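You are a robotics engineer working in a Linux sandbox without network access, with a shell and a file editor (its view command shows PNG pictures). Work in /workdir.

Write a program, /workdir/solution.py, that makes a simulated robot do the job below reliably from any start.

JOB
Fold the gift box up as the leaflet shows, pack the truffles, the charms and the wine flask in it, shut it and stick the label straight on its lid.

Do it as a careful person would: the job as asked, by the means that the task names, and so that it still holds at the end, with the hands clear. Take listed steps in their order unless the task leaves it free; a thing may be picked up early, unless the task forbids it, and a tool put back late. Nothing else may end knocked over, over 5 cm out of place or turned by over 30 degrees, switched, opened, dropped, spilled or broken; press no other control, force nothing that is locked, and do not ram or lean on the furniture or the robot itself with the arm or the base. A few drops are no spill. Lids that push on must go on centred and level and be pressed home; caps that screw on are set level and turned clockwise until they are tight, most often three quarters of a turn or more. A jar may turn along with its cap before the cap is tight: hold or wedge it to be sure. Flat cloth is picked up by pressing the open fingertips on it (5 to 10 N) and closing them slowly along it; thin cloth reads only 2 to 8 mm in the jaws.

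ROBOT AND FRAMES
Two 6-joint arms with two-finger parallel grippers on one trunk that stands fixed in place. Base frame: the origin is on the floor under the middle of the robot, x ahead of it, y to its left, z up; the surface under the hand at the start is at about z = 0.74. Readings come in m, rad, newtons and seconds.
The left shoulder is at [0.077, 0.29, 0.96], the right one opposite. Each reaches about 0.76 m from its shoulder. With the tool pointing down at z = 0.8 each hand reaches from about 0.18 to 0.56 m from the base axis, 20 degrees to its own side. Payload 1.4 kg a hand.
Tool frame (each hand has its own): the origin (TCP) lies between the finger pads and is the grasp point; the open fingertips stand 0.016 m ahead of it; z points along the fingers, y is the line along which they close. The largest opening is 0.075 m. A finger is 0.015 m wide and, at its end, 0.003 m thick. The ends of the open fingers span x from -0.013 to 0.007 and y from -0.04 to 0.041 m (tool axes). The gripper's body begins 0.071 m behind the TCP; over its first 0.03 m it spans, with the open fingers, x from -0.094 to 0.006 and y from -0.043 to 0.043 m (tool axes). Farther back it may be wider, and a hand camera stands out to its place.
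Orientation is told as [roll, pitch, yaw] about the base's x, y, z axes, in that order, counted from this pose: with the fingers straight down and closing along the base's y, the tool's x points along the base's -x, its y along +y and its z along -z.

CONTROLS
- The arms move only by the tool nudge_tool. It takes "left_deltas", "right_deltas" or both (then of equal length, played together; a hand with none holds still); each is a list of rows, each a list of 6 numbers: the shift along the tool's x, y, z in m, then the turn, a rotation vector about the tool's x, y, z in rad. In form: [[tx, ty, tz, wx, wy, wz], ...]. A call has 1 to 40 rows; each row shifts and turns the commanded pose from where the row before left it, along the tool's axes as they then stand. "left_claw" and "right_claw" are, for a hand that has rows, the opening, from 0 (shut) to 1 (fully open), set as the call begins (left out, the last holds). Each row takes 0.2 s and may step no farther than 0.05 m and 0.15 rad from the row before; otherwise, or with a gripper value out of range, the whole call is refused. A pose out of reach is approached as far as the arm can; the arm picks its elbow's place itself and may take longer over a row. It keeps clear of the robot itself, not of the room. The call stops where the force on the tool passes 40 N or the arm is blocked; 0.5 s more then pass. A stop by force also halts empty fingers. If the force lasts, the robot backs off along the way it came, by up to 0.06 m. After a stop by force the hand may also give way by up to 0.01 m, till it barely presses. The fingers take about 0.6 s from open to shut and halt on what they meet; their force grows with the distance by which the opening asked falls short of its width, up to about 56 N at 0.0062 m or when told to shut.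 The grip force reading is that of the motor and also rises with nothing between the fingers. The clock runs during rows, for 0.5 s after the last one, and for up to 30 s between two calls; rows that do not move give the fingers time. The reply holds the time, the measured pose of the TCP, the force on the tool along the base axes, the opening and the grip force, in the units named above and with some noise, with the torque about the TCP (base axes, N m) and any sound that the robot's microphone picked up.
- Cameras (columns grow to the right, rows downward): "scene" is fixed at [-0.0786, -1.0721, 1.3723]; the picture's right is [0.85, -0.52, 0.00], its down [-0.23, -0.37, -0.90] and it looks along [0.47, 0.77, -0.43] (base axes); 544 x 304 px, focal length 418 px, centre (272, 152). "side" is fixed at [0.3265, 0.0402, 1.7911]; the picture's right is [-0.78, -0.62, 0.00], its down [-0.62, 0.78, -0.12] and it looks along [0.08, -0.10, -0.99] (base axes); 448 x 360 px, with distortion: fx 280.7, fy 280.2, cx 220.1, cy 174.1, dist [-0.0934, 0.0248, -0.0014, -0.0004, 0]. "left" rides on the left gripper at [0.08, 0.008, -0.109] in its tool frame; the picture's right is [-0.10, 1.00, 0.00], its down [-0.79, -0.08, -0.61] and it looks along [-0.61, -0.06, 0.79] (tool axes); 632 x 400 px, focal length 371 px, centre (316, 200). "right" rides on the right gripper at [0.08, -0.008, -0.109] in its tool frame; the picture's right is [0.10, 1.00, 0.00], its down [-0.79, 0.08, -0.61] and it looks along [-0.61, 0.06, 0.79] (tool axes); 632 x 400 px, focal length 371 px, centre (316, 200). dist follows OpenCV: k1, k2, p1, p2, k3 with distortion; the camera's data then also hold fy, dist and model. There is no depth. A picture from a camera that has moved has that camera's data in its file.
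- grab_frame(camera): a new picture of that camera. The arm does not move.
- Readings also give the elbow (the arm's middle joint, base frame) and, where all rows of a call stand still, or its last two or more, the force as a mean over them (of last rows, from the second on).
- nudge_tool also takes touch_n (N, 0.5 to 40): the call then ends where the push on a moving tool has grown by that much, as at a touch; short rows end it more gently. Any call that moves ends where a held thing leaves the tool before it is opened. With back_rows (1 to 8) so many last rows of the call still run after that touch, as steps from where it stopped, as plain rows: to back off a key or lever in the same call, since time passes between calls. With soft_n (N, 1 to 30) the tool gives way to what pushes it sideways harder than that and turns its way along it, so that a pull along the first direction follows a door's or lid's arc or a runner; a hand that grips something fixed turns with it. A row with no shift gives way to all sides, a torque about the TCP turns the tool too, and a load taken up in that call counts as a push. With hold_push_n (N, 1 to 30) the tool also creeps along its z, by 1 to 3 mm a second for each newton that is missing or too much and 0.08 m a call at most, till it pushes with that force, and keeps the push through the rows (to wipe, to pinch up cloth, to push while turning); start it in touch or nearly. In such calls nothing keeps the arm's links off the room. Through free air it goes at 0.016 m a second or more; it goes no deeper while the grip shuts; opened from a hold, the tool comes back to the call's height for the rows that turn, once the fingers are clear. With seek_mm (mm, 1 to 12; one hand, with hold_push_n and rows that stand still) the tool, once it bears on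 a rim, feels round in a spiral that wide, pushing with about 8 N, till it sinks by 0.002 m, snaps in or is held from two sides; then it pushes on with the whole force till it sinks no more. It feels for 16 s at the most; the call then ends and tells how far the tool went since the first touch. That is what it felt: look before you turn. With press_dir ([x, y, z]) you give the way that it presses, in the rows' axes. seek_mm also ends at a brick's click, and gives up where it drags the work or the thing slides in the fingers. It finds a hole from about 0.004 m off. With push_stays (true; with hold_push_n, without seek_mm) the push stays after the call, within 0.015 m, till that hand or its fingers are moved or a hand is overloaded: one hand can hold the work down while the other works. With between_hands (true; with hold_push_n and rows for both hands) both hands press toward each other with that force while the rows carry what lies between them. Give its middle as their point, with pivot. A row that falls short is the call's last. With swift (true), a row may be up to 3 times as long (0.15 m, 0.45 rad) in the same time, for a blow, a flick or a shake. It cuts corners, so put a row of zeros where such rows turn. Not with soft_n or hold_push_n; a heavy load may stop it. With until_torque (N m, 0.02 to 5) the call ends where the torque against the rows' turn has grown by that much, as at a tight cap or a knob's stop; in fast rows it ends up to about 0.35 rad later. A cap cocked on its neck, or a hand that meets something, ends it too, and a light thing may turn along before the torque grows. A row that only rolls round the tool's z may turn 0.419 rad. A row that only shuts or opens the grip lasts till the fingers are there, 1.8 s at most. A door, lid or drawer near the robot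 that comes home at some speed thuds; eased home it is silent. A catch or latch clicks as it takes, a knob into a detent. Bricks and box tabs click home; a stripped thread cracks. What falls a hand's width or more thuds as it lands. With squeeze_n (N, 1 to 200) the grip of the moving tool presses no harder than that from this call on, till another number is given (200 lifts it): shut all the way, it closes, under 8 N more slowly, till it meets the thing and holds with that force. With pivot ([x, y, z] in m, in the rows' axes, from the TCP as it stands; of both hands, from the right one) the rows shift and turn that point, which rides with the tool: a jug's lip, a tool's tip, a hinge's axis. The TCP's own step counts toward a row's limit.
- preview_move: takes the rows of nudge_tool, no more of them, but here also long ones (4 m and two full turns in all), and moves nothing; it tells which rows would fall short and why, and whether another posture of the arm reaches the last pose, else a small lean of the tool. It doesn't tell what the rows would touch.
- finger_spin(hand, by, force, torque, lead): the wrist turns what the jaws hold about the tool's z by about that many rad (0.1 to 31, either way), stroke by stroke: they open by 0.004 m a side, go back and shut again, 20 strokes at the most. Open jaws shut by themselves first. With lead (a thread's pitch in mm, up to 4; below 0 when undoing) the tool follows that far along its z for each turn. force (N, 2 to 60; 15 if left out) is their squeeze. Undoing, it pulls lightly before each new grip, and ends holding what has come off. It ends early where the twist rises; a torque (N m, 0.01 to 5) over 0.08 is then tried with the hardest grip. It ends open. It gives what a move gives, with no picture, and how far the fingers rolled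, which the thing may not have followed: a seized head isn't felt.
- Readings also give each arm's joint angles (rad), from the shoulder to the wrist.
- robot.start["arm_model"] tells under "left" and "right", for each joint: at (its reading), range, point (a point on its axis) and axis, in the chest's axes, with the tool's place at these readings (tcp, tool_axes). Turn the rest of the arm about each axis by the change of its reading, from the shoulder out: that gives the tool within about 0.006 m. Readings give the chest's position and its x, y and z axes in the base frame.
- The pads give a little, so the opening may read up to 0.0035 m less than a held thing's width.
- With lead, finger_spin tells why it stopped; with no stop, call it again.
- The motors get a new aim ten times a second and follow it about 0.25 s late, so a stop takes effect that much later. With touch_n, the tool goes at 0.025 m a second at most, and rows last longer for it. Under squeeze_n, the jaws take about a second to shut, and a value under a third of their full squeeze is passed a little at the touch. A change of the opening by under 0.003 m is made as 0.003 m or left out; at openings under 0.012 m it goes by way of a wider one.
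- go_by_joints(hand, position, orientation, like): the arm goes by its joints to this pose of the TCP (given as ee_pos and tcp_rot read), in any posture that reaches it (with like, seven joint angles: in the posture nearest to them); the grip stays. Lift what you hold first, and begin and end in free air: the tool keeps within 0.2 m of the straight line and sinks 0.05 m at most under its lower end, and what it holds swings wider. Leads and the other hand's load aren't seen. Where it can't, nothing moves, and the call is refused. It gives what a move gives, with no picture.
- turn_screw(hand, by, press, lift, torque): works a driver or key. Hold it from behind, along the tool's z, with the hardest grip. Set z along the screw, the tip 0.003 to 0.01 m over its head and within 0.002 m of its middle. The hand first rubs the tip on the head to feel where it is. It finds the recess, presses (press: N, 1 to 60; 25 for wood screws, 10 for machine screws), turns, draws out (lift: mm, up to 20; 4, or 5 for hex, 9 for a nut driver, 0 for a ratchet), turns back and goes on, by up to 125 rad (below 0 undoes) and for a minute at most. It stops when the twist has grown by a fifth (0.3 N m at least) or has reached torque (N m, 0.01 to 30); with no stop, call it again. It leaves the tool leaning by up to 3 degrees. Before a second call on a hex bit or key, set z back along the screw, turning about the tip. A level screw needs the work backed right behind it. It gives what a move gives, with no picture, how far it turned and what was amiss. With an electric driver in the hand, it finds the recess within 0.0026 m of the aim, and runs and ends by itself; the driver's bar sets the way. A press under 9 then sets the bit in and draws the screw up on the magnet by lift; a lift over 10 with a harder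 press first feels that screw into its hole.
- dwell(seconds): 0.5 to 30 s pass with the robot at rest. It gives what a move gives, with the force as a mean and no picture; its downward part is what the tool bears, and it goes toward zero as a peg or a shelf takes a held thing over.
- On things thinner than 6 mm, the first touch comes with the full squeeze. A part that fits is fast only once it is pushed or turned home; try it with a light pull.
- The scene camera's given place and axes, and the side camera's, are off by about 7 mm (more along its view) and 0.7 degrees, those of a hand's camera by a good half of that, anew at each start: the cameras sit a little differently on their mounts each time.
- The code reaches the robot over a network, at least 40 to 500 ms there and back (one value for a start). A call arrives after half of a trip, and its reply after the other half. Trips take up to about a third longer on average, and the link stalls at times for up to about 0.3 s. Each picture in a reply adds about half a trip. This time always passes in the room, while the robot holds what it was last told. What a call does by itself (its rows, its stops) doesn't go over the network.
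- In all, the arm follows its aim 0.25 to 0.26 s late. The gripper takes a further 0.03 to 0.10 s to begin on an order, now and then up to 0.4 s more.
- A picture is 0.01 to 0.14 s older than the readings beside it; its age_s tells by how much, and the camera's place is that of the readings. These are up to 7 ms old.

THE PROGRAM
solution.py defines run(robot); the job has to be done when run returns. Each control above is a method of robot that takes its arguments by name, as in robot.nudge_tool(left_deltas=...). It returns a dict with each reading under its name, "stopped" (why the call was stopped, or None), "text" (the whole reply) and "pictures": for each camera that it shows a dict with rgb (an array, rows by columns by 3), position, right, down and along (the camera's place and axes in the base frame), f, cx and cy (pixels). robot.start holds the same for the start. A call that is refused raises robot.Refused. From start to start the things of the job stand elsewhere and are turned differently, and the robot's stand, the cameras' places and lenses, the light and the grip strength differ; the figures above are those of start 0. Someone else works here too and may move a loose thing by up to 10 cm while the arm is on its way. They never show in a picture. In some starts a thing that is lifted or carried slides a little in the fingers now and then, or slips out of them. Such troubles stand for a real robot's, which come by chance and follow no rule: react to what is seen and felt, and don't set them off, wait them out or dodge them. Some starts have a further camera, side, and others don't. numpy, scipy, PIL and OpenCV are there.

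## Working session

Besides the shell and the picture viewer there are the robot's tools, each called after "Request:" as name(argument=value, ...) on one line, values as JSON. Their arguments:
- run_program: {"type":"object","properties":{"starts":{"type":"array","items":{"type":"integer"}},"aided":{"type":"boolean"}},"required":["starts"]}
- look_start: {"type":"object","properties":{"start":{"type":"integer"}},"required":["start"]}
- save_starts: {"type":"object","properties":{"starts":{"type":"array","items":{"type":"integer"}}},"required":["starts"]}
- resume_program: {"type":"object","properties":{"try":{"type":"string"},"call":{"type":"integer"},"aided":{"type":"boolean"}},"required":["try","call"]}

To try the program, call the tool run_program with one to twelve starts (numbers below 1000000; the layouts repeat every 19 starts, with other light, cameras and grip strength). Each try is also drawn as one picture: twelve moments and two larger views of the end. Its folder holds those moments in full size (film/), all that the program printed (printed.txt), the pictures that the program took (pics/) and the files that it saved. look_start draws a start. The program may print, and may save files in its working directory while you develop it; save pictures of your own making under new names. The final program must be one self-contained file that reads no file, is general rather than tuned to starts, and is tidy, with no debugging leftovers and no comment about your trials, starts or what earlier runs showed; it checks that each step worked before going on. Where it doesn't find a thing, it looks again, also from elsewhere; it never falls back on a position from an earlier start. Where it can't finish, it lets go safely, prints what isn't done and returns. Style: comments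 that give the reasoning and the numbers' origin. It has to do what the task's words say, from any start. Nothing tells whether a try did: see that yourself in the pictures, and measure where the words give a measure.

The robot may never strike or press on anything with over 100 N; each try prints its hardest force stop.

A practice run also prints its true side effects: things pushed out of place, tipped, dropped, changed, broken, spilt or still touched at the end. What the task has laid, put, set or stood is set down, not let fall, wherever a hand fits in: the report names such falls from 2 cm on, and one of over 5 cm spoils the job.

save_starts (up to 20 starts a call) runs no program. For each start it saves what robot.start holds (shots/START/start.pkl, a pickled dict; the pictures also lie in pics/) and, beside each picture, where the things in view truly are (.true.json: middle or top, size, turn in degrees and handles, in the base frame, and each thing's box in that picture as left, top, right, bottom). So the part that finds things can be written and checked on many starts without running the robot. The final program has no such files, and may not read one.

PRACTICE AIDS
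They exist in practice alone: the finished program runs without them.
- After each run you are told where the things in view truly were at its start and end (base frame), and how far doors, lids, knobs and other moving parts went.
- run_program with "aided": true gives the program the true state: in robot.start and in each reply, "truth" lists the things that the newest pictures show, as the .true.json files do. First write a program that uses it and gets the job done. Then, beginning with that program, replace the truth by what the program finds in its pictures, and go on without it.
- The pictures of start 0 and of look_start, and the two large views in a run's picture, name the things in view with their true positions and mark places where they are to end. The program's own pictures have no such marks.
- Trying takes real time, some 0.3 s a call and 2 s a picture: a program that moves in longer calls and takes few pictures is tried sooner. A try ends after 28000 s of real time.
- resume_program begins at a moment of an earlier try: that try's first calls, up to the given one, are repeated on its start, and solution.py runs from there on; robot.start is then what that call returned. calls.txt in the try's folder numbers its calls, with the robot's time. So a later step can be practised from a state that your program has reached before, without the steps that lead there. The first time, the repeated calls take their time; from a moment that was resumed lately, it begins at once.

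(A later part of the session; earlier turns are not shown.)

Request:
run_program(starts=[313,314,315,316,317,318,319,320,321,322,323,324], aided=false)

```text
start 313: the program ran to its end; ended at 1020 s after 425 calls; force stops 0; side effects: none; picture: runs/165_start313/film.png
truly, at the start (base frame, m): gift box middle [0.432, -0.109, 0.741], turned -71.0 degrees; truffles middle [0.419, 0.245, 0.753], turned -94.0 degrees; gift box inside top [0.436, -0.108, 0.743], turned -71.0 degrees; charms middle [0.335, 0.251, 0.753], turned -94.0 degrees; wine flask middle [0.504, 0.239, 0.755], turned -4.0 degrees; label middle [0.365, -0.444, 0.815], turned -109.0 degrees; gift box front wall middle [0.345, -0.139, 0.741], turned to 0.0 degrees (shut 90.0, open 0.0); gift box right front ear middle [0.384, -0.248, 0.741], turned to -0.0 degrees (shut 90.0, open 0.0); gift box right outer wall middle [0.475, -0.231, 0.741], turned to -0.0 degrees (shut 90.0, open 0.0); gift box left inner wall middle [0.364, 0.085, 0.741], turned to 0.0 degrees (shut 90.0, open 0.0); gift box left front ear middle [0.309, -0.03, 0.741], turned to -0.0 degrees (shut 90.0, open 0.0); gift box right wall top middle [0.487, -0.268, 0.741], turned to 0.0 degrees (shut 90.0, open 0.0); gift box left wall top middle [0.377, 0.049, 0.741], turned to 0.0 degrees (shut 90.0, open 0.0); gift tray middle [0.419, 0.245, 0.746], turned -94.0 degrees; gift box right inner wall middle [0.5, -0.304, 0.741], turned to 0.0 degrees (shut 90.0, open 0.0); gift box left outer wall middle [0.39, 0.013, 0.741], turned to -0.0 degrees (shut 90.0, open 0.0)
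truly, at the end (base frame, m): gift box middle [0.331, 0.005, 0.741], turned -81.0 degrees; gift box inside top [0.335, 0.006, 0.743], turned -81.0 degrees; charms middle [0.333, 0.003, 0.768], turned -82.0 degrees; wine flask middle [0.328, 0.006, 0.786], turned 9.0 degrees; label middle [0.332, -0.011, 0.812], turned -83.0 degrees; label feeder middle [0.406, -0.458, 0.777], turned -109.0 degrees; gift tray middle [0.419, 0.245, 0.746], turned -94.0 degrees; gift box left wall top middle [0.318, 0.094, 0.812], turned to 92.5 degrees (shut 90.0, open 0.0); gift box right wall top middle [0.345, -0.084, 0.812], turned to 93.8 degrees (shut 90.0, open 0.0); gift box left outer wall middle [0.318, 0.098, 0.777], turned to 89.6 degrees (shut 90.0, open 0.0); gift box left back ear middle [0.348, 0.099, 0.775], turned to 89.5 degrees (shut 90.0, open 0.0); gift box right front ear middle [0.314, -0.089, 0.776], turned to 89.5 degrees (shut 90.0, open 0.0); gift box left lid wing middle [0.321, 0.087, 0.784], turned to 89.2 degrees (shut 90.0, open 0.0); gift box left inner wall middle [0.319, 0.091, 0.777], turned to 86.9 degrees (shut 90.0, open 0.0); gift box right outer wall middle [0.345, -0.087, 0.777], turned to 89.6 degrees (shut 90.0, open 0.0); gift box left front ear middle [0.287, 0.09, 0.776], turned to 89.5 degrees (shut 90.0, open 0.0)
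truly, parts that move: gift box front wall turns from 90 (shut) to 0 (open) degrees: 0 at the start, -42.7 to 147.1 on the way, 89.4 at the end; gift box right front ear turns from 90 (shut) to 0 (open) degrees: -0 at the start, -24.3 to 144.2 on the way, 89.5 at the end; gift box right outer wall turns from 90 (shut) to 0 (open) degrees: -0 at the start, -4 to 90.4 on the way, 89.6 at the end; gift box left inner wall turns from 90 (shut) to 0 (open) degrees: 0 at the start, -0.1 to 110.4 on the way, 86.9 at the end; gift box left front ear turns from 90 (shut) to 0 (open) degrees: -0 at the start, -24.3 to 143 on the way, 89.5 at the end; gift box right wall top turns from 90 (shut) to 0 (open) degrees: 0 at the start, -0.1 to 99.5 on the way, 93.8 at the end; gift box left wall top turns from 90 (shut) to 0 (open) degrees: 0 at the start, -0.1 to 94.4 on the way, 92.5 at the end; gift box right inner wall turns from 90 (shut) to 0 (open) degrees: 0 at the start, -0.1 to 102.7 on the way, 85.6 at the end

start 314: the program ran to its end; ended at 1017 s after 430 calls; force stops 0; side effects: none; picture: runs/165_start314/film.png
truly, at the start (base frame, m): gift box middle [0.268, -0.056, 0.741], turned -101.0 degrees; truffles middle [0.369, 0.296, 0.753], turned -98.0 degrees; gift box inside top [0.272, -0.057, 0.743], turned -101.0 degrees; charms middle [0.285, 0.308, 0.753], turned -98.0 degrees; wine flask middle [0.453, 0.283, 0.755], turned -8.0 degrees; label middle [0.306, -0.456, 0.815], turned -85.0 degrees; gift box left inner wall middle [0.308, 0.146, 0.741], turned to 0.0 degrees (shut 90.0, open 0.0); gift box left wall top middle [0.301, 0.108, 0.741], turned to 0.0 degrees (shut 90.0, open 0.0); gift tray middle [0.369, 0.296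, 0.746], turned -98.0 degrees; gift box left outer wall middle [0.293, 0.07, 0.741], turned to -0.0 degrees (shut 90.0, open 0.0); gift box left back ear middle [0.38, 0.039, 0.741], turned to 0.0 degrees (shut 90.0, open 0.0); gift box left front ear middle [0.202, 0.074, 0.741], turned to -0.0 degrees (shut 90.0, open 0.0); gift box back wall middle [0.359, -0.074, 0.741], turned to -0.0 degrees (shut 90.0, open 0.0); gift box front wall middle [0.178, -0.039, 0.741], turned to 0.0 degrees (shut 90.0, open 0.0); gift box right outer wall middle [0.243, -0.183, 0.741], turned to -0.0 degrees (shut 90.0, open 0.0); gift box left lid wing middle [0.468, 0.014, 0.741], turned to 0.0 degrees (shut 90.0, open 0.0)
truly, at the end (base frame, m): gift box middle [0.361, 0.017, 0.741], turned -66.0 degrees; truffles middle [0.359, 0.023, 0.751], turned -66.0 degrees; gift box inside top [0.365, 0.018, 0.743], turned -66.0 degrees; charms middle [0.36, 0.016, 0.768], turned -67.0 degrees; wine flask middle [0.36, 0.017, 0.786], turned 23.0 degrees; label middle [0.366, -0.003, 0.812], turned -66.0 degrees; gift tray middle [0.369, 0.296, 0.746], turned -98.0 degrees; label feeder middle [0.348, -0.453, 0.777], turned -85.0 degrees; gift box left wall top middle [0.324, 0.099, 0.812], turned to 91.8 degrees (shut 90.0, open 0.0); gift box left back ear middle [0.352, 0.111, 0.775], turned to 89.5 degrees (shut 90.0, open 0.0); gift box left outer wall middle [0.323, 0.102, 0.777], turned to 89.6 degrees (shut 90.0, open 0.0); gift box left lid wing middle [0.329, 0.091, 0.784], turned to 91.6 degrees (shut 90.0, open 0.0); gift box left inner wall middle [0.326, 0.095, 0.777], turned to 87.6 degrees (shut 90.0, open 0.0); gift box left front ear middle [0.295, 0.086, 0.776],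 turned to 89.5 degrees (shut 90.0, open 0.0); gift box right front ear middle [0.369, -0.079, 0.776], turned to 89.5 degrees (shut 90.0, open 0.0); gift box right wall top middle [0.398, -0.066, 0.812], turned to 93.0 degrees (shut 90.0, open 0.0)
truly, parts that move: gift box left inner wall turns from 90 (shut) to 0 (open) degrees: 0 at the start, 0 to 111.4 on the way, 87.6 at the end; gift box left wall top turns from 90 (shut) to 0 (open) degrees: 0 at the start, 0 to 95.9 on the way, 91.8 at the end; gift box left outer wall turns from 90 (shut) to 0 (open) degrees: -0 at the start, -0.8 to 90.4 on the way, 89.6 at the end; gift box left back ear turns from 90 (shut) to 0 (open) degrees: 0 at the start, 0 to 130.1 on the way, 89.5 at the end; gift box left front ear turns from 90 (shut) to 0 (open) degrees: -0 at the start, -23.9 to 149.2 on the way, 89.5 at the end; gift box back wall turns from 90 (shut) to 0 (open) degrees: -0 at the start, -0.1 to 138.7 on the way, 91 at the end; gift box front wall turns from 90 (shut) to 0 (open) degrees: 0 at the start, -41.9 to 147 on the way, 89.4 at the end; gift box right outer wall turns from 90 (shut) to 0 (open) degrees: -0 at the start, -4 to 90.4 on the way, 89.6 at the end

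start 315: the program ran to its end; ended at 938 s after 413 calls; force stops 1, the hardest at 40 N; side effects: none; picture: runs/165_start315/film.png
truly, at the start (base frame, m): gift box middle [0.414, -0.034, 0.741], turned -122.0 degrees; truffles middle [0.423, 0.36, 0.753], turned -98.0 degrees; gift box inside top [0.418, -0.036, 0.743], turned -122.0 degrees; charms middle [0.339, 0.372, 0.753], turned -98.0 degrees; wine flask middle [0.507, 0.347, 0.755], turned -8.0 degrees; label middle [0.447, -0.316, 0.815], turned -121.0 degrees; gift box right front ear middle [0.277, -0.085, 0.741], turned to -0.0 degrees (shut 90.0, open 0.0); gift box right outer wall middle [0.347, -0.144, 0.741], turned to -0.0 degrees (shut 90.0, open 0.0); gift box front wall middle [0.336, 0.014, 0.741], turned to 0.0 degrees (shut 90.0, open 0.0); gift box right wall top middle [0.327, -0.177, 0.741], turned to 0.0 degrees (shut 90.0, open 0.0); gift box right inner wall middle [0.307, -0.21, 0.741], turned to 0.0 degrees (shut 90.0, open 0.0); gift box right back ear middle [0.431, -0.18, 0.741], turned to 0.0 degrees (shut 90.0, open 0.0); gift box back wall middle [0.493, -0.083, 0.741], turned to -0.0 degrees (shut 90.0, open 0.0); gift box left front ear middle [0.397, 0.111, 0.741], turned to -0.0 degrees (shut 90.0, open 0.0); gift box left outer wall middle [0.482, 0.076, 0.741], turned to -0.0 degrees (shut 90.0, open 0.0); gift tray middle [0.423, 0.36, 0.746], turned -98.0 degrees
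truly, at the end (base frame, m): gift box middle [0.335, 0.008, 0.741], turned -80.0 degrees; truffles middle [0.333, 0.014, 0.751], turned -79.0 degrees; gift box inside top [0.339, 0.009, 0.743], turned -80.0 degrees; charms middle [0.334, 0.011, 0.768], turned -78.0 degrees; wine flask middle [0.335, 0.011, 0.786], turned 9.0 degrees; label middle [0.337, -0.01, 0.812], turned -80.0 degrees; gift tray middle [0.423, 0.36, 0.746], turned -98.0 degrees; label feeder middle [0.485, -0.339, 0.777], turned -120.0 degrees; gift box left wall top middle [0.32, 0.097, 0.812], turned to 91.7 degrees (shut 90.0, open 0.0); gift box right wall top middle [0.351, -0.081, 0.812], turned to 93.4 degrees (shut 90.0, open 0.0); gift box left outer wall middle [0.319, 0.1, 0.777], turned to 89.6 degrees (shut 90.0, open 0.0); gift box left back ear middle [0.35, 0.102, 0.775], turned to 89.5 degrees (shut 90.0, open 0.0); gift box right front ear middle [0.32, -0.086, 0.776], turned to 89.5 degrees (shut 90.0, open 0.0); gift box left inner wall middle [0.32, 0.093, 0.777], turned to 87.7 degrees (shut 90.0, open 0.0); gift box left lid wing middle [0.323, 0.089, 0.784], turned to 89.9 degrees (shut 90.0, open 0.0); gift box left front ear middle [0.288, 0.091, 0.776], turned to 89.5 degrees (shut 90.0, open 0.0)
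truly, parts that move: gift box right front ear turns from 90 (shut) to 0 (open) degrees: -0 at the start, -29.9 to 142.3 on the way, 89.5 at the end; gift box right outer wall turns from 90 (shut) to 0 (open) degrees: -0 at the start, -3.7 to 90.4 on the way, 89.6 at the end; gift box front wall turns from 90 (shut) to 0 (open) degrees: 0 at the start, -42.1 to 147.8 on the way, 89.4 at the end; gift box right wall top turns from 90 (shut) to 0 (open) degrees: 0 at the start, -0.2 to 99.2 on the way, 93.4 at the end; gift box right inner wall turns from 90 (shut) to 0 (open) degrees: 0 at the start, -0.1 to 104.5 on the way, 86.1 at the end; gift box right back ear turns from 90 (shut) to 0 (open) degrees: 0 at the start, -0.5 to 143.6 on the way, 89.5 at the end; gift box back wall turns from 90 (shut) to 0 (open) degrees: -0 at the start, -0.1 to 138.6 on the way, 91 at the end; gift box left front ear turns from 90 (shut) to 0 (open) degrees: -0 at the start, -29.9 to 151.8 on the way, 89.5 at the end

start 316: the program ran to its end; ended at 450 s after 185 calls; force stops 1, the hardest at 40 N; side effects: none; picture: runs/165_start316/film.png
truly, at the start (base frame, m): gift box middle [0.28, -0.095, 0.741], turned -105.0 degrees; truffles middle [0.367, 0.269, 0.753], turned -90.0 degrees; gift box inside top [0.284, -0.096, 0.743], turned -105.0 degrees; charms middle [0.282, 0.27, 0.753], turned -90.0 degrees; wine flask middle [0.452, 0.269, 0.755], turned 0.0 degrees; label middle [0.372, -0.445, 0.815], turned -73.0 degrees; gift box left inner wall middle [0.332, 0.105, 0.741], turned to 0.0 degrees (shut 90.0, open 0.0); gift box left wall top middle [0.323, 0.068, 0.741], turned to 0.0 degrees (shut 90.0, open 0.0); gift box left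 outer wall middle [0.313, 0.03, 0.741], turned to -0.0 degrees (shut 90.0, open 0.0); gift box left front ear middle [0.222, 0.04, 0.741], turned to -0.0 degrees (shut 90.0, open 0.0); gift box left back ear middle [0.397, -0.006, 0.741], turned to 0.0 degrees (shut 90.0, open 0.0); gift tray middle [0.367, 0.269, 0.746], turned -90.0 degrees; gift box back wall middle [0.369, -0.118, 0.741], turned to -0.0 degrees (shut 90.0, open 0.0); gift box right outer wall middle [0.247, -0.219, 0.741], turned to -0.0 degrees (shut 90.0, open 0.0); gift box right back ear middle [0.338, -0.229, 0.741], turned to 0.0 degrees (shut 90.0, open 0.0); gift box right wall top middle [0.237, -0.257, 0.741], turned to 0.0 degrees (shut 90.0, open 0.0)
truly, at the end (base frame, m): gift box middle [0.329, -0.003, 0.741], turned -93.0 degrees; truffles middle [0.367, 0.271, 0.753], turned -91.0 degrees; gift box inside top [0.333, -0.003, 0.743], turned -93.0 degrees; charms middle [0.282, 0.272, 0.753], turned -91.0 degrees; wine flask middle [0.452, 0.27, 0.755], turned -1.0 degrees; label middle [0.372, -0.445, 0.815], turned -73.0 degrees; gift tray middle [0.367, 0.271, 0.746], turned -91.0 degrees; gift box right inner wall middle [0.32, -0.208, 0.742], turned to 0.2 degrees (shut 90.0, open 0.0); label feeder middle [0.413, -0.432, 0.777], turned -73.0 degrees; gift box right lid wing middle [0.405, -0.114, 0.865], turned to -0.7 degrees (shut 90.0, open 0.0); gift box right wall top middle [0.321, -0.17, 0.742], turned to 0.4 degrees (shut 90.0, open 0.0); gift box left wall top middle [0.335, 0.137, 0.798], turned to 54.4 degrees (shut 90.0, open 0.0); gift box right back ear middle [0.387, -0.12, 0.775], turned to 0.6 degrees (shut 90.0, open 0.0); gift box left inner wall middle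 [0.333, 0.103, 0.813], turned to 57.5 degrees (shut 90.0, open 0.0); gift box right outer wall middle [0.323, -0.131, 0.742], turned to 0.1 degrees (shut 90.0, open 0.0); gift box right front ear middle [0.261, -0.115, 0.775], turned to -7.5 degrees (shut 90.0, open 0.0)
truly, parts that move: gift box left inner wall turns from 90 (shut) to 0 (open) degrees: 0 at the start, 0 to 111.4 on the way, 57.5 at the end; gift box left wall top turns from 90 (shut) to 0 (open) degrees: 0 at the start, 0 to 96.8 on the way, 54.4 at the end; gift box left outer wall turns from 90 (shut) to 0 (open) degrees: -0 at the start, -0.7 to 90.3 on the way, 50.5 at the end; gift box left front ear turns from 90 (shut) to 0 (open) degrees: -0 at the start, -23.2 to 147.4 on the way, 84 at the end; gift box left back ear turns from 90 (shut) to 0 (open) degrees: 0 at the start, 0 to 128.4 on the way, 83.5 at the end; gift box back wall turns from 90 (shut) to 0 (open) degrees: -0 at the start, -0.2 to 138.8 on the way, 82.5 at the end; gift box right outer wall turns from 90 (shut) to 0 (open) degrees: -0 at the start, -4 to 2.5 on the way, 0.1 at the end; gift box right back ear turns from 90 (shut) to 0 (open) degrees: 0 at the start, -0.5 to 1.1 on the way, 0.6 at the end
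Stopped (stopped in row 2 (left hand): the force on the tool passed its limit at 40 N (the readings are from after the stop); the commanded pose is now the measured one). Not done: folding the left side wall, folding the right side wall, packing the goods, shutting the box, sticking the label on.

start 317: the program ran to its end; ended at 976 s after 416 calls; force stops 0; side effects: none; picture: runs/165_start317/film.png
truly, at the start (base frame, m): gift box middle [0.362, -0.05, 0.741], turned -108.0 degrees; truffles middle [0.423, 0.322, 0.753], turned -73.0 degrees; gift box inside top [0.366, -0.051, 0.743], turned -108.0 degrees; charms middle [0.342, 0.297, 0.753], turned -73.0 degrees; wine flask middle [0.505, 0.347, 0.755], turned 17.0 degrees; label middle [0.386, -0.452, 0.815], turned -71.0 degrees; gift box right outer wall middle [0.323, -0.173, 0.741], turned to -0.0 degrees (shut 90.0, open 0.0); gift box front wall middle [0.275, -0.022, 0.741], turned to 0.0 degrees (shut 90.0, open 0.0); gift box right front ear middle [0.241, -0.132, 0.741], turned to -0.0 degrees (shut 90.0, open 0.0); gift box right wall top middle [0.311, -0.21, 0.741], turned to 0.0 degrees (shut 90.0, open 0.0); gift box back wall middle [0.45, -0.078, 0.741], turned to -0.0 degrees (shut 90.0, open 0.0); gift box right back ear middle [0.413, -0.187, 0.741], turned to 0.0 degrees (shut 90.0, open 0.0); gift box left front ear middle [0.311, 0.087, 0.741], turned to -0.0 degrees (shut 90.0, open 0.0); gift box right inner wall middle [0.299, -0.246, 0.741], turned to 0.0 degrees (shut 90.0, open 0.0); gift box left wall top middle [0.413, 0.11, 0.741], turned to 0.0 degrees (shut 90.0, open 0.0); gift box left inner wall middle [0.425, 0.146, 0.741], turned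 to 0.0 degrees (shut 90.0, open 0.0)
truly, at the end (base frame, m): gift box middle [0.383, 0.013, 0.741], turned -73.0 degrees; truffles middle [0.381, 0.02, 0.751], turned -72.0 degrees; gift box inside top [0.387, 0.015, 0.743], turned -73.0 degrees; charms middle [0.38, 0.019, 0.768], turned -73.0 degrees; wine flask middle [0.38, 0.016, 0.786], turned 17.0 degrees; label middle [0.397, -0.006, 0.812], turned -74.0 degrees; gift tray middle [0.423, 0.322, 0.746], turned -73.0 degrees; label feeder middle [0.427, -0.439, 0.777], turned -71.0 degrees; gift box left wall top middle [0.356, 0.099, 0.812], turned to 91.9 degrees (shut 90.0, open 0.0); gift box left outer wall middle [0.355, 0.103, 0.777], turned to 89.6 degrees (shut 90.0, open 0.0); gift box left back ear middle [0.386, 0.109, 0.775], turned to 89.5 degrees (shut 90.0, open 0.0); gift box left inner wall middle [0.358, 0.096, 0.777], turned to 87.5 degrees (shut 90.0, open 0.0); gift box left lid wing middle [0.361, 0.092, 0.784], turned to 91.1 degrees (shut 90.0, open 0.0); gift box left front ear middle [0.326, 0.09, 0.776], turned to 89.5 degrees (shut 90.0, open 0.0); gift box right wall top middle [0.41, -0.073, 0.812], turned to 93.1 degrees (shut 90.0, open 0.0); gift box right front ear middle [0.38, -0.082, 0.776], turned to 89.5 degrees (shut 90.0, open 0.0)
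truly, parts that move: gift box right outer wall turns from 90 (shut) to 0 (open) degrees: -0 at the start, -4 to 90.4 on the way, 89.6 at the end; gift box front wall turns from 90 (shut) to 0 (open) degrees: 0 at the start, -43.4 to 148.5 on the way, 89.4 at the end; gift box right front ear turns from 90 (shut) to 0 (open) degrees: -0 at the start, -33.1 to 141.9 on the way, 89.5 at the end; gift box right wall top turns from 90 (shut) to 0 (open) degrees: 0 at the start, -0.1 to 99.1 on the way, 93.1 at the end; gift box back wall turns from 90 (shut) to 0 (open) degrees: -0 at the start, -0.1 to 138.9 on the way, 91 at the end; gift box right back ear turns from 90 (shut) to 0 (open) degrees: 0 at the start, -0.6 to 141.5 on the way, 89.5 at the end; gift box left front ear turns from 90 (shut) to 0 (open) degrees: -0 at the start, -33.1 to 146.1 on the way, 89.5 at the end; gift box right inner wall turns from 90 (shut) to 0 (open) degrees: 0 at the start, -0.1 to 105.6 on the way, 86.3 at the end

start 318: the program ran to its end; ended at 895 s after 404 calls; force stops 0; side effects: none; picture: runs/165_start318/film.png
truly, at the start (base frame, m): gift box middle [0.362, 0.0, 0.741], turned -74.0 degrees; truffles middle [0.394, 0.405, 0.753], turned -72.0 degrees; gift box inside top [0.366, 0.001, 0.743], turned -74.0 degrees; charms middle [0.313, 0.379, 0.753], turned -72.0 degrees; wine flask middle [0.475, 0.43, 0.755], turned 18.0 degrees; label middle [0.341, -0.348, 0.815], turned -60.0 degrees; label feeder middle [0.378, -0.327, 0.777], turned -60.0 degrees; door lever middle [0.039, 0.672, 1.021], turned to -0.0 degrees (shut 0.0, open 40.0); gift tray middle [0.394, 0.405, 0.746], turned -72.0 degrees; gift box right inner wall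 middle [0.417, -0.198, 0.741], turned to 0.0 degrees (shut 90.0, open 0.0); gift box right wall top middle [0.407, -0.161, 0.741], turned to 0.0 degrees (shut 90.0, open 0.0); gift box right front ear middle [0.306, -0.135, 0.741], turned to -0.0 degrees (shut 90.0, open 0.0); gift box right outer wall middle [0.397, -0.124, 0.741], turned to -0.0 degrees (shut 90.0, open 0.0); gift box left inner wall middle [0.307, 0.199, 0.741], turned to 0.0 degrees (shut 90.0, open 0.0); gift box right back ear middle [0.48, -0.086, 0.741], turned to 0.0 degrees (shut 90.0, open 0.0); gift box left wall top middle [0.317, 0.162, 0.741], turned to 0.0 degrees (shut 90.0, open 0.0)
truly, at the end (base frame, m): gift box middle [0.344, -0.02, 0.741], turned -74.0 degrees; truffles middle [0.343, -0.014, 0.751], turned -74.0 degrees; gift box inside top [0.348, -0.019, 0.743], turned -74.0 degrees; charms middle [0.343, -0.019, 0.768], turned -74.0 degrees; wine flask middle [0.342, -0.019, 0.786], turned 16.0 degrees; label middle [0.349, -0.042, 0.812], turned -75.0 degrees; label feeder middle [0.378, -0.327, 0.777], turned -60.0 degrees; gift tray middle [0.394, 0.405, 0.746], turned -72.0 degrees; gift box right wall top middle [0.369, -0.107, 0.812], turned to 93.0 degrees (shut 90.0, open 0.0); gift box right front ear middle [0.338, -0.115, 0.776], turned to 89.5 degrees (shut 90.0, open 0.0); gift box left wall top middle [0.32, 0.067, 0.812], turned to 91.6 degrees (shut 90.0, open 0.0); gift box right outer wall middle [0.37, -0.11, 0.777], turned to 89.6 degrees (shut 90.0, open 0.0); gift box right inner wall middle [0.368, -0.103, 0.777], turned to 86.4 degrees (shut 90.0, open 0.0); gift box right lid wing middle [0.368, -0.098, 0.784], turned to 89.8 degrees (shut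 90.0, open 0.0); gift box left back ear middle [0.349, 0.075, 0.775], turned to 89.5 degrees (shut 90.0, open 0.0); gift box left outer wall middle [0.319, 0.07, 0.777], turned to 89.6 degrees (shut 90.0, open 0.0)
truly, parts that move: door lever turns from 0 (shut) to 40 (open) degrees: -0 at the start, -0 to -0 on the way, -0 at the end; gift box right inner wall turns from 90 (shut) to 0 (open) degrees: 0 at the start, -2.7 to 107.4 on the way, 86.4 at the end; gift box right wall top turns from 90 (shut) to 0 (open) degrees: 0 at the start, -2.9 to 99.5 on the way, 93 at the end; gift box right front ear turns from 90 (shut) to 0 (open) degrees: -0 at the start, -18.9 to 139.5 on the way, 89.5 at the end; gift box right outer wall turns from 90 (shut) to 0 (open) degrees: -0 at the start, -5.4 to 90.4 on the way, 89.6 at the end; gift box left inner wall turns from 90 (shut) to 0 (open) degrees: 0 at the start, 0 to 111.2 on the way, 87.9 at the end; gift box right back ear turns from 90 (shut) to 0 (open) degrees: 0 at the start, -2.5 to 139.9 on the way, 89.5 at the end; gift box left wall top turns from 90 (shut) to 0 (open) degrees: 0 at the start, 0 to 94.4 on the way, 91.6 at the end

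start 319: the program ran to its end; ended at 1134 s after 426 calls; force stops 0; side effects: none; picture: runs/165_start319/film.png
truly, at the start (base frame, m): gift box middle [0.344, -0.159, 0.741], turned -119.0 degrees; truffles middle [0.374, 0.256, 0.753], turned -101.0 degrees; gift box inside top [0.348, -0.161, 0.743], turned -119.0 degrees; charms middle [0.291, 0.273, 0.753], turned -101.0 degrees; wine flask middle [0.458, 0.239, 0.755], turned -11.0 degrees; label middle [0.351, -0.45, 0.815], turned -103.0 degrees; gift box back wall middle [0.425, -0.204, 0.741], turned to -0.0 degrees (shut 90.0, open 0.0); gift box front wall middle [0.264, -0.114, 0.741], turned to 0.0 degrees (shut 90.0, open 0.0); gift box right outer wall middle [0.282, -0.272, 0.741], turned to -0.0 degrees (shut 90.0, open 0.0); gift box right back ear middle [0.368, -0.304, 0.741], turned to 0.0 degrees (shut 90.0, open 0.0); gift box left outer wall middle [0.407, -0.046, 0.741], turned to -0.0 degrees (shut 90.0, open 0.0); gift box left back ear middle [0.48, -0.102, 0.741], turned to 0.0 degrees (shut 90.0, open 0.0); gift box right front ear middle [0.209, -0.216, 0.741], turned to -0.0 degrees (shut 90.0, open 0.0); gift box left front ear middle [0.321, -0.014, 0.741], turned to -0.0 degrees (shut 90.0, open 0.0); gift box right wall top middle [0.263, -0.306, 0.741], turned to 0.0 degrees (shut 90.0, open 0.0); gift box lid middle [0.504, -0.248, 0.741], turned to -0.0 degrees (shut 90.0, open 0.0)
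truly, at the end (base frame, m): gift box middle [0.338, 0.004, 0.741], turned -80.0 degrees; truffles middle [0.338, 0.009, 0.751], turned -80.0 degrees; gift box inside top [0.342, 0.005, 0.743], turned -80.0 degrees; charms middle [0.338, 0.004, 0.768], turned -81.0 degrees; wine flask middle [0.336, 0.004, 0.786], turned 9.0 degrees; label middle [0.339, -0.016, 0.812], turned -81.0 degrees; gift tray middle [0.374, 0.256, 0.746], turned -101.0 degrees; label feeder middle [0.393, -0.459, 0.777], turned -103.0 degrees; gift box left wall top middle [0.323, 0.093, 0.812], turned to 91.2 degrees (shut 90.0, open 0.0); gift box right wall top middle [0.354, -0.085, 0.812], turned to 93.0 degrees (shut 90.0, open 0.0); gift box left outer wall middle [0.322, 0.096, 0.777], turned to 89.6 degrees (shut 90.0, open 0.0); gift box left back ear middle [0.353, 0.098, 0.775], turned to 89.5 degrees (shut 90.0, open 0.0); gift box left inner wall middle [0.323, 0.089, 0.777], turned to 88.2 degrees (shut 90.0, open 0.0); gift box left lid wing middle [0.326, 0.084, 0.784], turned to 91.9 degrees (shut 90.0, open 0.0); gift box right front ear middle [0.322, -0.09, 0.776], turned to 89.5 degrees (shut 90.0, open 0.0); gift box left front ear middle [0.291, 0.087, 0.776], turned to 89.5 degrees (shut 90.0, open 0.0)
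truly, parts that move: gift box back wall turns from 90 (shut) to 0 (open) degrees: -0 at the start, -0.1 to 139.1 on the way, 91 at the end; gift box front wall turns from 90 (shut) to 0 (open) degrees: 0 at the start, -43 to 146 on the way, 89.4 at the end; gift box right outer wall turns from 90 (shut) to 0 (open) degrees: -0 at the start, -4.1 to 90.4 on the way, 89.6 at the end; gift box right back ear turns from 90 (shut) to 0 (open) degrees: 0 at the start, -0.7 to 142.6 on the way, 89.5 at the end; gift box left outer wall turns from 90 (shut) to 0 (open) degrees: -0 at the start, -1.2 to 90.4 on the way, 89.6 at the end; gift box left back ear turns from 90 (shut) to 0 (open) degrees: 0 at the start, -0.1 to 131.3 on the way, 89.5 at the end; gift box right front ear turns from 90 (shut) to 0 (open) degrees: -0 at the start, -21.4 to 139.8 on the way, 89.5 at the end; gift box left front ear turns from 90 (shut) to 0 (open) degrees: -0 at the start, -21.4 to 144.5 on the way, 89.5 at the end

start 320: the program ran to its end; ended at 936 s after 412 calls; force stops 0; side effects: none; picture: runs/165_start320/film.png
truly, at the start (base frame, m): gift box middle [0.325, 0.032, 0.741], turned -86.0 degrees; truffles middle [0.368, 0.409, 0.753], turned -76.0 degrees; gift box inside top [0.329, 0.032, 0.743], turned -86.0 degrees; charms middle [0.285, 0.388, 0.753], turned -76.0 degrees; wine flask middle [0.45, 0.429, 0.755], turned 14.0 degrees; label middle [0.327, -0.348, 0.815], turned -75.0 degrees; gift box front wall middle [0.233, 0.026, 0.741], turned to 0.0 degrees (shut 90.0, open 0.0); gift box right front ear middle [0.242, -0.089, 0.741], turned to -0.0 degrees (shut 90.0, open 0.0); gift box right outer wall middle [0.333,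 -0.097, 0.741], turned to -0.0 degrees (shut 90.0, open 0.0); gift box left front ear middle [0.227, 0.141, 0.741], turned to -0.0 degrees (shut 90.0, open 0.0); gift box back wall middle [0.417, 0.038, 0.741], turned to -0.0 degrees (shut 90.0, open 0.0); gift box left outer wall middle [0.316, 0.161, 0.741], turned to -0.0 degrees (shut 90.0, open 0.0); gift box right wall top middle [0.336, -0.136, 0.741], turned to 0.0 degrees (shut 90.0, open 0.0); gift box right back ear middle [0.423, -0.077, 0.741], turned to 0.0 degrees (shut 90.0, open 0.0); gift box left wall top middle [0.314, 0.199, 0.741], turned to 0.0 degrees (shut 90.0, open 0.0); gift box left back ear middle [0.407, 0.153, 0.741], turned to 0.0 degrees (shut 90.0, open 0.0)
truly, at the end (base frame, m): gift box middle [0.369, 0.002, 0.741], turned -72.0 degrees; truffles middle [0.367, 0.009, 0.751], turned -72.0 degrees; charms middle [0.369, 0.002, 0.768], turned -72.0 degrees; label middle [0.376, -0.016, 0.812], turned -72.0 degrees; label feeder middle [0.368, -0.337, 0.777], turned -75.0 degrees; gift tray middle [0.368, 0.409, 0.746], turned -76.0 degrees; gift box left wall top middle [0.341, 0.088, 0.812], turned to 91.2 degrees (shut 90.0, open 0.0); gift box left outer wall middle [0.34, 0.091, 0.777], turned to 89.6 degrees (shut 90.0, open 0.0); gift box left back ear middle [0.37, 0.097, 0.775], turned to 89.5 degrees (shut 90.0, open 0.0); gift box right wall top middle [0.397, -0.084, 0.812], turned to 92.9 degrees (shut 90.0, open 0.0); gift box right front ear middle [0.367, -0.094, 0.776], turned to 89.5 degrees (shut 90.0, open 0.0); gift box left inner wall middle [0.342, 0.084, 0.777], turned to 88.2 degrees (shut 90.0, open 0.0); gift box left lid wing middle [0.346, 0.079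, 0.784], turned to 93.1 degrees (shut 90.0, open 0.0); gift box left front ear middle [0.311, 0.078, 0.776], turned to 89.5 degrees (shut 90.0, open 0.0); gift box right outer wall middle [0.399, -0.087, 0.777], turned to 89.6 degrees (shut 90.0, open 0.0); gift box right inner wall middle [0.396, -0.08, 0.777], turned to 86.6 degrees (shut 90.0, open 0.0)
truly, parts that move: gift box front wall turns from 90 (shut) to 0 (open) degrees: 0 at the start, -41.9 to 146.3 on the way, 89.4 at the end; gift box right front ear turns from 90 (shut) to 0 (open) degrees: -0 at the start, -22.2 to 146.3 on the way, 89.5 at the end; gift box right outer wall turns from 90 (shut) to 0 (open) degrees: -0 at the start, -2.7 to 90.4 on the way, 89.6 at the end; gift box left front ear turns from 90 (shut) to 0 (open) degrees: -0 at the start, -22.2 to 146.4 on the way, 89.5 at the end; gift box back wall turns from 90 (shut) to 0 (open) degrees: -0 at the start, -0 to 138.6 on the way, 90.9 at the end; gift box left outer wall turns from 90 (shut) to 0 (open) degrees: -0 at the start, -0.8 to 90.4 on the way, 89.6 at the end; gift box right wall top turns from 90 (shut) to 0 (open) degrees: 0 at the start, -1.3 to 98.2 on the way, 92.9 at the end; gift box right back ear turns from 90 (shut) to 0 (open) degrees: 0 at the start, -0.5 to 144.7 on the way, 89.5 at the end

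start 321: the program ran to its end; ended at 1024 s after 431 calls; force stops 0; side effects: none; picture: runs/165_start321/film.png
truly, at the start (base frame, m): gift box middle [0.463, -0.119, 0.741], turned -99.0 degrees; truffles middle [0.468, 0.218, 0.753], turned -67.0 degrees; gift box inside top [0.467, -0.12, 0.743], turned -99.0 degrees; charms middle [0.39, 0.184, 0.753], turned -67.0 degrees; wine flask middle [0.547, 0.251, 0.755], turned 23.0 degrees; label middle [0.402, -0.514, 0.815], turned -127.0 degrees; gift box left front ear middle [0.391, 0.009, 0.741], turned to -0.0 degrees (shut 90.0, open 0.0); gift box right front ear middle [0.355, -0.219, 0.741], turned to -0.0 degrees (shut 90.0, open 0.0); gift box front wall middle [0.372, -0.105, 0.741], turned to 0.0 degrees (shut 90.0, open 0.0); gift box right outer wall middle [0.443, -0.247, 0.741], turned to -0.0 degrees (shut 90.0, open 0.0); gift box right wall top middle [0.437, -0.285, 0.741], turned to 0.0 degrees (shut 90.0, open 0.0); gift box left wall top middle [0.489, 0.047, 0.741], turned to 0.0 degrees (shut 90.0, open 0.0); gift box left outer wall middle [0.483, 0.008, 0.741], turned to -0.0 degrees (shut 90.0, open 0.0); gift box left inner wall middle [0.495, 0.085, 0.741], turned to 0.0 degrees (shut 90.0, open 0.0); gift box right inner wall middle [0.431, -0.323, 0.741], turned to 0.0 degrees (shut 90.0, open 0.0); gift tray middle [0.468, 0.218, 0.746], turned -67.0 degrees
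truly, at the end (base frame, m): gift box middle [0.342, -0.018, 0.741], turned -77.0 degrees; truffles middle [0.342, -0.014, 0.751], turned -77.0 degrees; gift box inside top [0.346, -0.018, 0.743], turned -77.0 degrees; charms middle [0.341, -0.019, 0.768], turned -76.0 degrees; wine flask middle [0.344, -0.019, 0.786], turned 14.0 degrees; label middle [0.345, -0.038, 0.812], turned -77.0 degrees; gift box right wall top middle [0.363, -0.106, 0.812], turned to 92.8 degrees (shut 90.0, open 0.0); gift box right front ear middle [0.332, -0.113, 0.776], turned to 89.5 degrees (shut 90.0, open 0.0); gift tray middle [0.462, 0.225, 0.746], turned -70.0 degrees; gift box right outer wall middle [0.364, -0.109, 0.777], turned to 89.6 degrees (shut 90.0, open 0.0); gift box right inner wall middle [0.362, -0.103, 0.777], turned to 86.7 degrees (shut 90.0, open 0.0); gift box right lid wing middle [0.362, -0.097, 0.784], turned to 92.4 degrees (shut 90.0, open 0.0); gift box right back ear middle [0.393, -0.099, 0.775], turned to 89.5 degrees (shut 90.0, open 0.0); gift box left wall top middle [0.321, 0.069, 0.812], turned to 91.8 degrees (shut 90.0, open 0.0); door lever middle [0.089, 0.472, 1.021], turned to -0.0 degrees (shut 0.0, open 40.0); label feeder middle [0.436, -0.539, 0.777], turned -127.0 degrees
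truly, parts that move: gift box left front ear turns from 90 (shut) to 0 (open) degrees: -0 at the start, -25.2 to 146 on the way, 89.5 at the end; gift box right front ear turns from 90 (shut) to 0 (open) degrees: -0 at the start, -25.2 to 144.6 on the way, 89.5 at the end; gift box front wall turns from 90 (shut) to 0 (open) degrees: 0 at the start, -41.9 to 147.5 on the way, 89.4 at the end; gift box right outer wall turns from 90 (shut) to 0 (open) degrees: -0 at the start, -3.9 to 90.4 on the way, 89.6 at the end; gift box right wall top turns from 90 (shut) to 0 (open) degrees: 0 at the start, -0.1 to 99.5 on the way, 92.8 at the end; gift box left wall top turns from 90 (shut) to 0 (open) degrees: 0 at the start, 0 to 95.4 on the way, 91.8 at the end; gift box left outer wall turns from 90 (shut) to 0 (open) degrees: -0 at the start, -0.8 to 90.4 on the way, 89.6 at the end; gift box left inner wall turns from 90 (shut) to 0 (open) degrees: 0 at the start, 0 to 110.5 on the way, 87.7 at the end

start 322: the program ran to its end; ended at 983 s after 423 calls; force stops 0; side effects: none; picture: runs/165_start322/film.png
truly, at the start (base frame, m): gift box middle [0.342, -0.058, 0.741], turned -115.0 degrees; truffles middle [0.371, 0.358, 0.753], turned -83.0 degrees; gift box inside top [0.346, -0.06, 0.743], turned -115.0 degrees; charms middle [0.286, 0.347, 0.753], turned -83.0 degrees; wine flask middle [0.455, 0.369, 0.755], turned 7.0 degrees; label middle [0.316, -0.41, 0.815], turned -82.0 degrees; gift box front wall middle [0.259, -0.019, 0.741], turned to 0.0 degrees (shut 90.0, open 0.0); gift box back wall middle [0.425, -0.097, 0.741], turned to -0.0 degrees (shut 90.0, open 0.0); gift box right outer wall middle [0.287, -0.175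, 0.741], turned to -0.0 degrees (shut 90.0, open 0.0); gift box right front ear middle [0.211, -0.123, 0.741], turned to -0.0 degrees (shut 90.0, open 0.0); gift box right back ear middle [0.375, -0.201, 0.741], turned to 0.0 degrees (shut 90.0, open 0.0); gift box right wall top middle [0.27, -0.21, 0.741], turned to 0.0 degrees (shut 90.0, open 0.0); gift box left outer wall middle [0.397, 0.059, 0.741], turned to -0.0 degrees (shut 90.0, open 0.0); gift box left front ear middle [0.31, 0.085, 0.741], turned to -0.0 degrees (shut 90.0, open 0.0); gift box left back ear middle [0.473, 0.007, 0.741], turned to 0.0 degrees (shut 90.0, open 0.0); gift tray middle [0.371, 0.358, 0.746], turned -83.0 degrees
truly, at the end (base frame, m): gift box middle [0.363, -0.006, 0.741], turned -71.0 degrees; truffles middle [0.365, 0.001, 0.751], turned -71.0 degrees; gift box inside top [0.367, -0.005, 0.743], turned -71.0 degrees; charms middle [0.363, -0.005, 0.768], turned -72.0 degrees; wine flask middle [0.362, -0.006, 0.786], turned 18.0 degrees; label middle [0.367, -0.026, 0.812], turned -72.0 degrees; label feeder middle [0.359, -0.404, 0.777], turned -82.0 degrees; gift tray middle [0.371, 0.358, 0.746], turned -83.0 degrees; gift box right wall top middle [0.392, -0.092, 0.812], turned to 93.0 degrees (shut 90.0, open 0.0); gift box right front ear middle [0.362, -0.102, 0.776], turned to 89.5 degrees (shut 90.0, open 0.0); gift box left wall top middle [0.334, 0.079, 0.812], turned to 92.3 degrees (shut 90.0, open 0.0); gift box right outer wall middle [0.393, -0.095, 0.777], turned to 89.6 degrees (shut 90.0, open 0.0); gift box left back ear middle [0.363, 0.089, 0.775], turned to 89.5 degrees (shut 90.0, open 0.0); gift box left outer wall middle [0.333, 0.082, 0.777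], turned to 89.6 degrees (shut 90.0, open 0.0); gift box right inner wall middle [0.39, -0.088, 0.777], turned to 86.4 degrees (shut 90.0, open 0.0); gift box right lid wing middle [0.39, -0.082, 0.784], turned to 93.7 degrees (shut 90.0, open 0.0)
truly, parts that move: gift box front wall turns from 90 (shut) to 0 (open) degrees: 0 at the start, -42.1 to 147 on the way, 89.4 at the end; gift box back wall turns from 90 (shut) to 0 (open) degrees: -0 at the start, -0.1 to 138.8 on the way, 91 at the end; gift box right outer wall turns from 90 (shut) to 0 (open) degrees: -0 at the start, -4.2 to 90.4 on the way, 89.6 at the end; gift box right front ear turns from 90 (shut) to 0 (open) degrees: -0 at the start, -24 to 143.6 on the way, 89.5 at the end; gift box right back ear turns from 90 (shut) to 0 (open) degrees: 0 at the start, -0.3 to 144.5 on the way, 89.5 at the end; gift box right wall top turns from 90 (shut) to 0 (open) degrees: 0 at the start, 0 to 99.6 on the way, 93 at the end; gift box left outer wall turns from 90 (shut) to 0 (open) degrees: -0 at the start, -0.9 to 90.4 on the way, 89.6 at the end; gift box left front ear turns from 90 (shut) to 0 (open) degrees: -0 at the start, -24 to 143.4 on the way, 89.5 at the end

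start 323: the program ran to its end; ended at 1020 s after 414 calls; force stops 0; side effects: none; picture: runs/165_start323/film.png
truly, at the start (base frame, m): gift box middle [0.431, -0.088, 0.741], turned -102.0 degrees; truffles middle [0.476, 0.268, 0.753], turned -105.0 degrees; gift box inside top [0.435, -0.089, 0.743], turned -102.0 degrees; charms middle [0.394, 0.29, 0.753], turned -105.0 degrees; wine flask middle [0.558, 0.246, 0.755], turned -15.0 degrees; label middle [0.502, -0.408, 0.815], turned -110.0 degrees; gift box left front ear middle [0.366, 0.043, 0.741], turned to -0.0 degrees (shut 90.0, open 0.0); gift box left wall top middle [0.466, 0.076, 0.741], turned to 0.0 degrees (shut 90.0, open 0.0); gift box left inner wall middle [0.474, 0.114, 0.741], turned to 0.0 degrees (shut 90.0, open 0.0); gift box left outer wall middle [0.458, 0.038, 0.741], turned to -0.0 degrees (shut 90.0, open 0.0); gift box right front ear middle [0.319, -0.182, 0.741], turned to -0.0 degrees (shut 90.0, open 0.0); gift box front wall middle [0.341, -0.069, 0.741], turned to 0.0 degrees (shut 90.0, open 0.0); gift box right outer wall middle [0.404, -0.214, 0.741], turned to -0.0 degrees (shut 90.0, open 0.0); gift tray middle [0.476, 0.268, 0.746], turned -105.0 degrees; gift box right wall top middle [0.396, -0.252, 0.741], turned to 0.0 degrees (shut 90.0, open 0.0); gift box right inner wall middle [0.388, -0.29, 0.741], turned to 0.0 degrees (shut 90.0, open 0.0)
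truly, at the end (base frame, m): gift box middle [0.336, 0.007, 0.741], turned -78.0 degrees; truffles middle [0.333, 0.013, 0.751], turned -78.0 degrees; gift box inside top [0.34, 0.008, 0.743], turned -78.0 degrees; charms middle [0.334, 0.007, 0.768], turned -78.0 degrees; wine flask middle [0.336, 0.01, 0.786], turned 13.0 degrees; label middle [0.34, -0.01, 0.812], turned -79.0 degrees; gift tray middle [0.476, 0.268, 0.746], turned -105.0 degrees; gift box left wall top middle [0.317, 0.095, 0.812], turned to 91.7 degrees (shut 90.0, open 0.0); gift box left outer wall middle [0.316, 0.099, 0.777], turned to 89.6 degrees (shut 90.0, open 0.0); gift box left back ear middle [0.347, 0.102, 0.775], turned to 89.5 degrees (shut 90.0, open 0.0); gift box right wall top middle [0.355, -0.081, 0.812], turned to 92.8 degrees (shut 90.0, open 0.0); gift box left inner wall middle [0.318, 0.092, 0.777], turned to 87.7 degrees (shut 90.0, open 0.0); gift box left lid wing middle [0.321, 0.087, 0.784], turned to 91.9 degrees (shut 90.0, open 0.0); gift box right front ear middle [0.324, -0.088, 0.776], turned to 89.5 degrees (shut 90.0, open 0.0); gift box left front ear middle [0.286, 0.089, 0.776], turned to 89.5 degrees (shut 90.0, open 0.0); gift box right outer wall middle [0.356, -0.084, 0.777], turned to 89.6 degrees (shut 90.0, open 0.0)
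truly, parts that move: gift box left front ear turns from 90 (shut) to 0 (open) degrees: -0 at the start, -38.6 to 142.9 on the way, 89.5 at the end; gift box left wall top turns from 90 (shut) to 0 (open) degrees: 0 at the start, 0 to 94.6 on the way, 91.7 at the end; gift box left inner wall turns from 90 (shut) to 0 (open) degrees: 0 at the start, 0 to 110.7 on the way, 87.7 at the end; gift box left outer wall turns from 90 (shut) to 0 (open) degrees: -0 at the start, -0.8 to 90.4 on the way, 89.6 at the end; gift box right front ear turns from 90 (shut) to 0 (open) degrees: -0 at the start, -39.5 to 145.1 on the way, 89.5 at the end; gift box front wall turns from 90 (shut) to 0 (open) degrees: 0 at the start, -40.7 to 149.9 on the way, 89.4 at the end; gift box right outer wall turns from 90 (shut) to 0 (open) degrees: -0 at the start, -4.1 to 90.4 on the way, 89.6 at the end; gift box right wall top turns from 90 (shut) to 0 (open) degrees: 0 at the start, 0 to 99.4 on the way, 92.8 at the end

start 324: the program ran to its end; ended at 1133 s after 425 calls; force stops 0; side effects: none; picture: runs/165_start324/film.png
truly, at the start (base frame, m): gift box middle [0.324, -0.036, 0.741], turned -121.0 degrees; truffles middle [0.369, 0.286, 0.753], turned -81.0 degrees; gift box inside top [0.328, -0.038, 0.743], turned -121.0 degrees; charms middle [0.285, 0.274, 0.753], turned -81.0 degrees; wine flask middle [0.453, 0.299, 0.755], turned 9.0 degrees; label middle [0.338, -0.446, 0.815], turned -64.0 degrees; gift box right outer wall middle [0.258, -0.146, 0.741], turned to -0.0 degrees (shut 90.0, open 0.0); gift box right back ear middle [0.343, -0.181, 0.741], turned to 0.0 degrees (shut 90.0, open 0.0); gift box back wall middle [0.403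, -0.083, 0.741], turned to -0.0 degrees (shut 90.0, open 0.0); gift box right wall top middle [0.238, -0.179, 0.741], turned to 0.0 degrees (shut 90.0, open 0.0); gift box left front ear middle [0.306, 0.11, 0.741], turned to -0.0 degrees (shut 90.0, open 0.0); gift box right front ear middle [0.187, -0.087, 0.741], turned to -0.0 degrees (shut 90.0, open 0.0); gift box front wall middle [0.246, 0.012, 0.741], turned to 0.0 degrees (shut 90.0, open 0.0); gift box right inner wall middle [0.218, -0.212, 0.741], turned to 0.0 degrees (shut 90.0, open 0.0); gift box right lid wing middle [0.425, -0.222, 0.741], turned to 0.0 degrees (shut 90.0, open 0.0); gift box left outer wall middle [0.391, 0.075, 0.741], turned to -0.0 degrees (shut 90.0, open 0.0)
truly, at the end (base frame, m): gift box middle [0.361, -0.004, 0.741], turned -71.0 degrees; truffles middle [0.36, 0.003, 0.751], turned -70.0 degrees; gift box inside top [0.365, -0.003, 0.743], turned -71.0 degrees; charms middle [0.361, -0.004, 0.768], turned -71.0 degrees; wine flask middle [0.36, -0.004, 0.786], turned 20.0 degrees; label middle [0.364, -0.023, 0.812], turned -71.0 degrees; label feeder middle [0.376, -0.427, 0.777], turned -63.0 degrees; gift tray middle [0.368, 0.29, 0.746], turned -83.0 degrees; gift box left wall top middle [0.331, 0.081, 0.812], turned to 92.0 degrees (shut 90.0, open 0.0); gift box right wall top middle [0.391, -0.089, 0.812], turned to 92.8 degrees (shut 90.0, open 0.0); gift box right front ear middle [0.361, -0.1, 0.776], turned to 89.5 degrees (shut 90.0, open 0.0); gift box left back ear middle [0.36, 0.091, 0.775], turned to 89.5 degrees (shut 90.0, open 0.0); gift box left outer wall middle [0.33, 0.084, 0.777], turned to 89.6 degrees (shut 90.0, open 0.0); gift box left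 inner wall middle [0.332, 0.077, 0.777], turned to 87.4 degrees (shut 90.0, open 0.0); gift box left lid wing middle [0.336, 0.073, 0.784], turned to 92.5 degrees (shut 90.0, open 0.0); gift box right outer wall middle [0.392, -0.092, 0.777], turned to 89.6 degrees (shut 90.0, open 0.0)
truly, parts that move: gift box right outer wall turns from 90 (shut) to 0 (open) degrees: -0 at the start, -4 to 90.4 on the way, 89.6 at the end; gift box right back ear turns from 90 (shut) to 0 (open) degrees: 0 at the start, -0.5 to 142.8 on the way, 89.5 at the end; gift box back wall turns from 90 (shut) to 0 (open) degrees: -0 at the start, -0.1 to 138.7 on the way, 91 at the end; gift box right wall top turns from 90 (shut) to 0 (open) degrees: 0 at the start, 0 to 98.9 on the way, 92.8 at the end; gift box left front ear turns from 90 (shut) to 0 (open) degrees: -0 at the start, -28.2 to 148.5 on the way, 89.5 at the end; gift box right front ear turns from 90 (shut) to 0 (open) degrees: -0 at the start, -28.2 to 142.2 on the way, 89.5 at the end; gift box front wall turns from 90 (shut) to 0 (open) degrees: 0 at the start, -42.7 to 147.4 on the way, 89.4 at the end; gift box right inner wall turns from 90 (shut) to 0 (open) degrees: 0 at the start, -0.1 to 107.4 on the way, 86.6 at the end
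```

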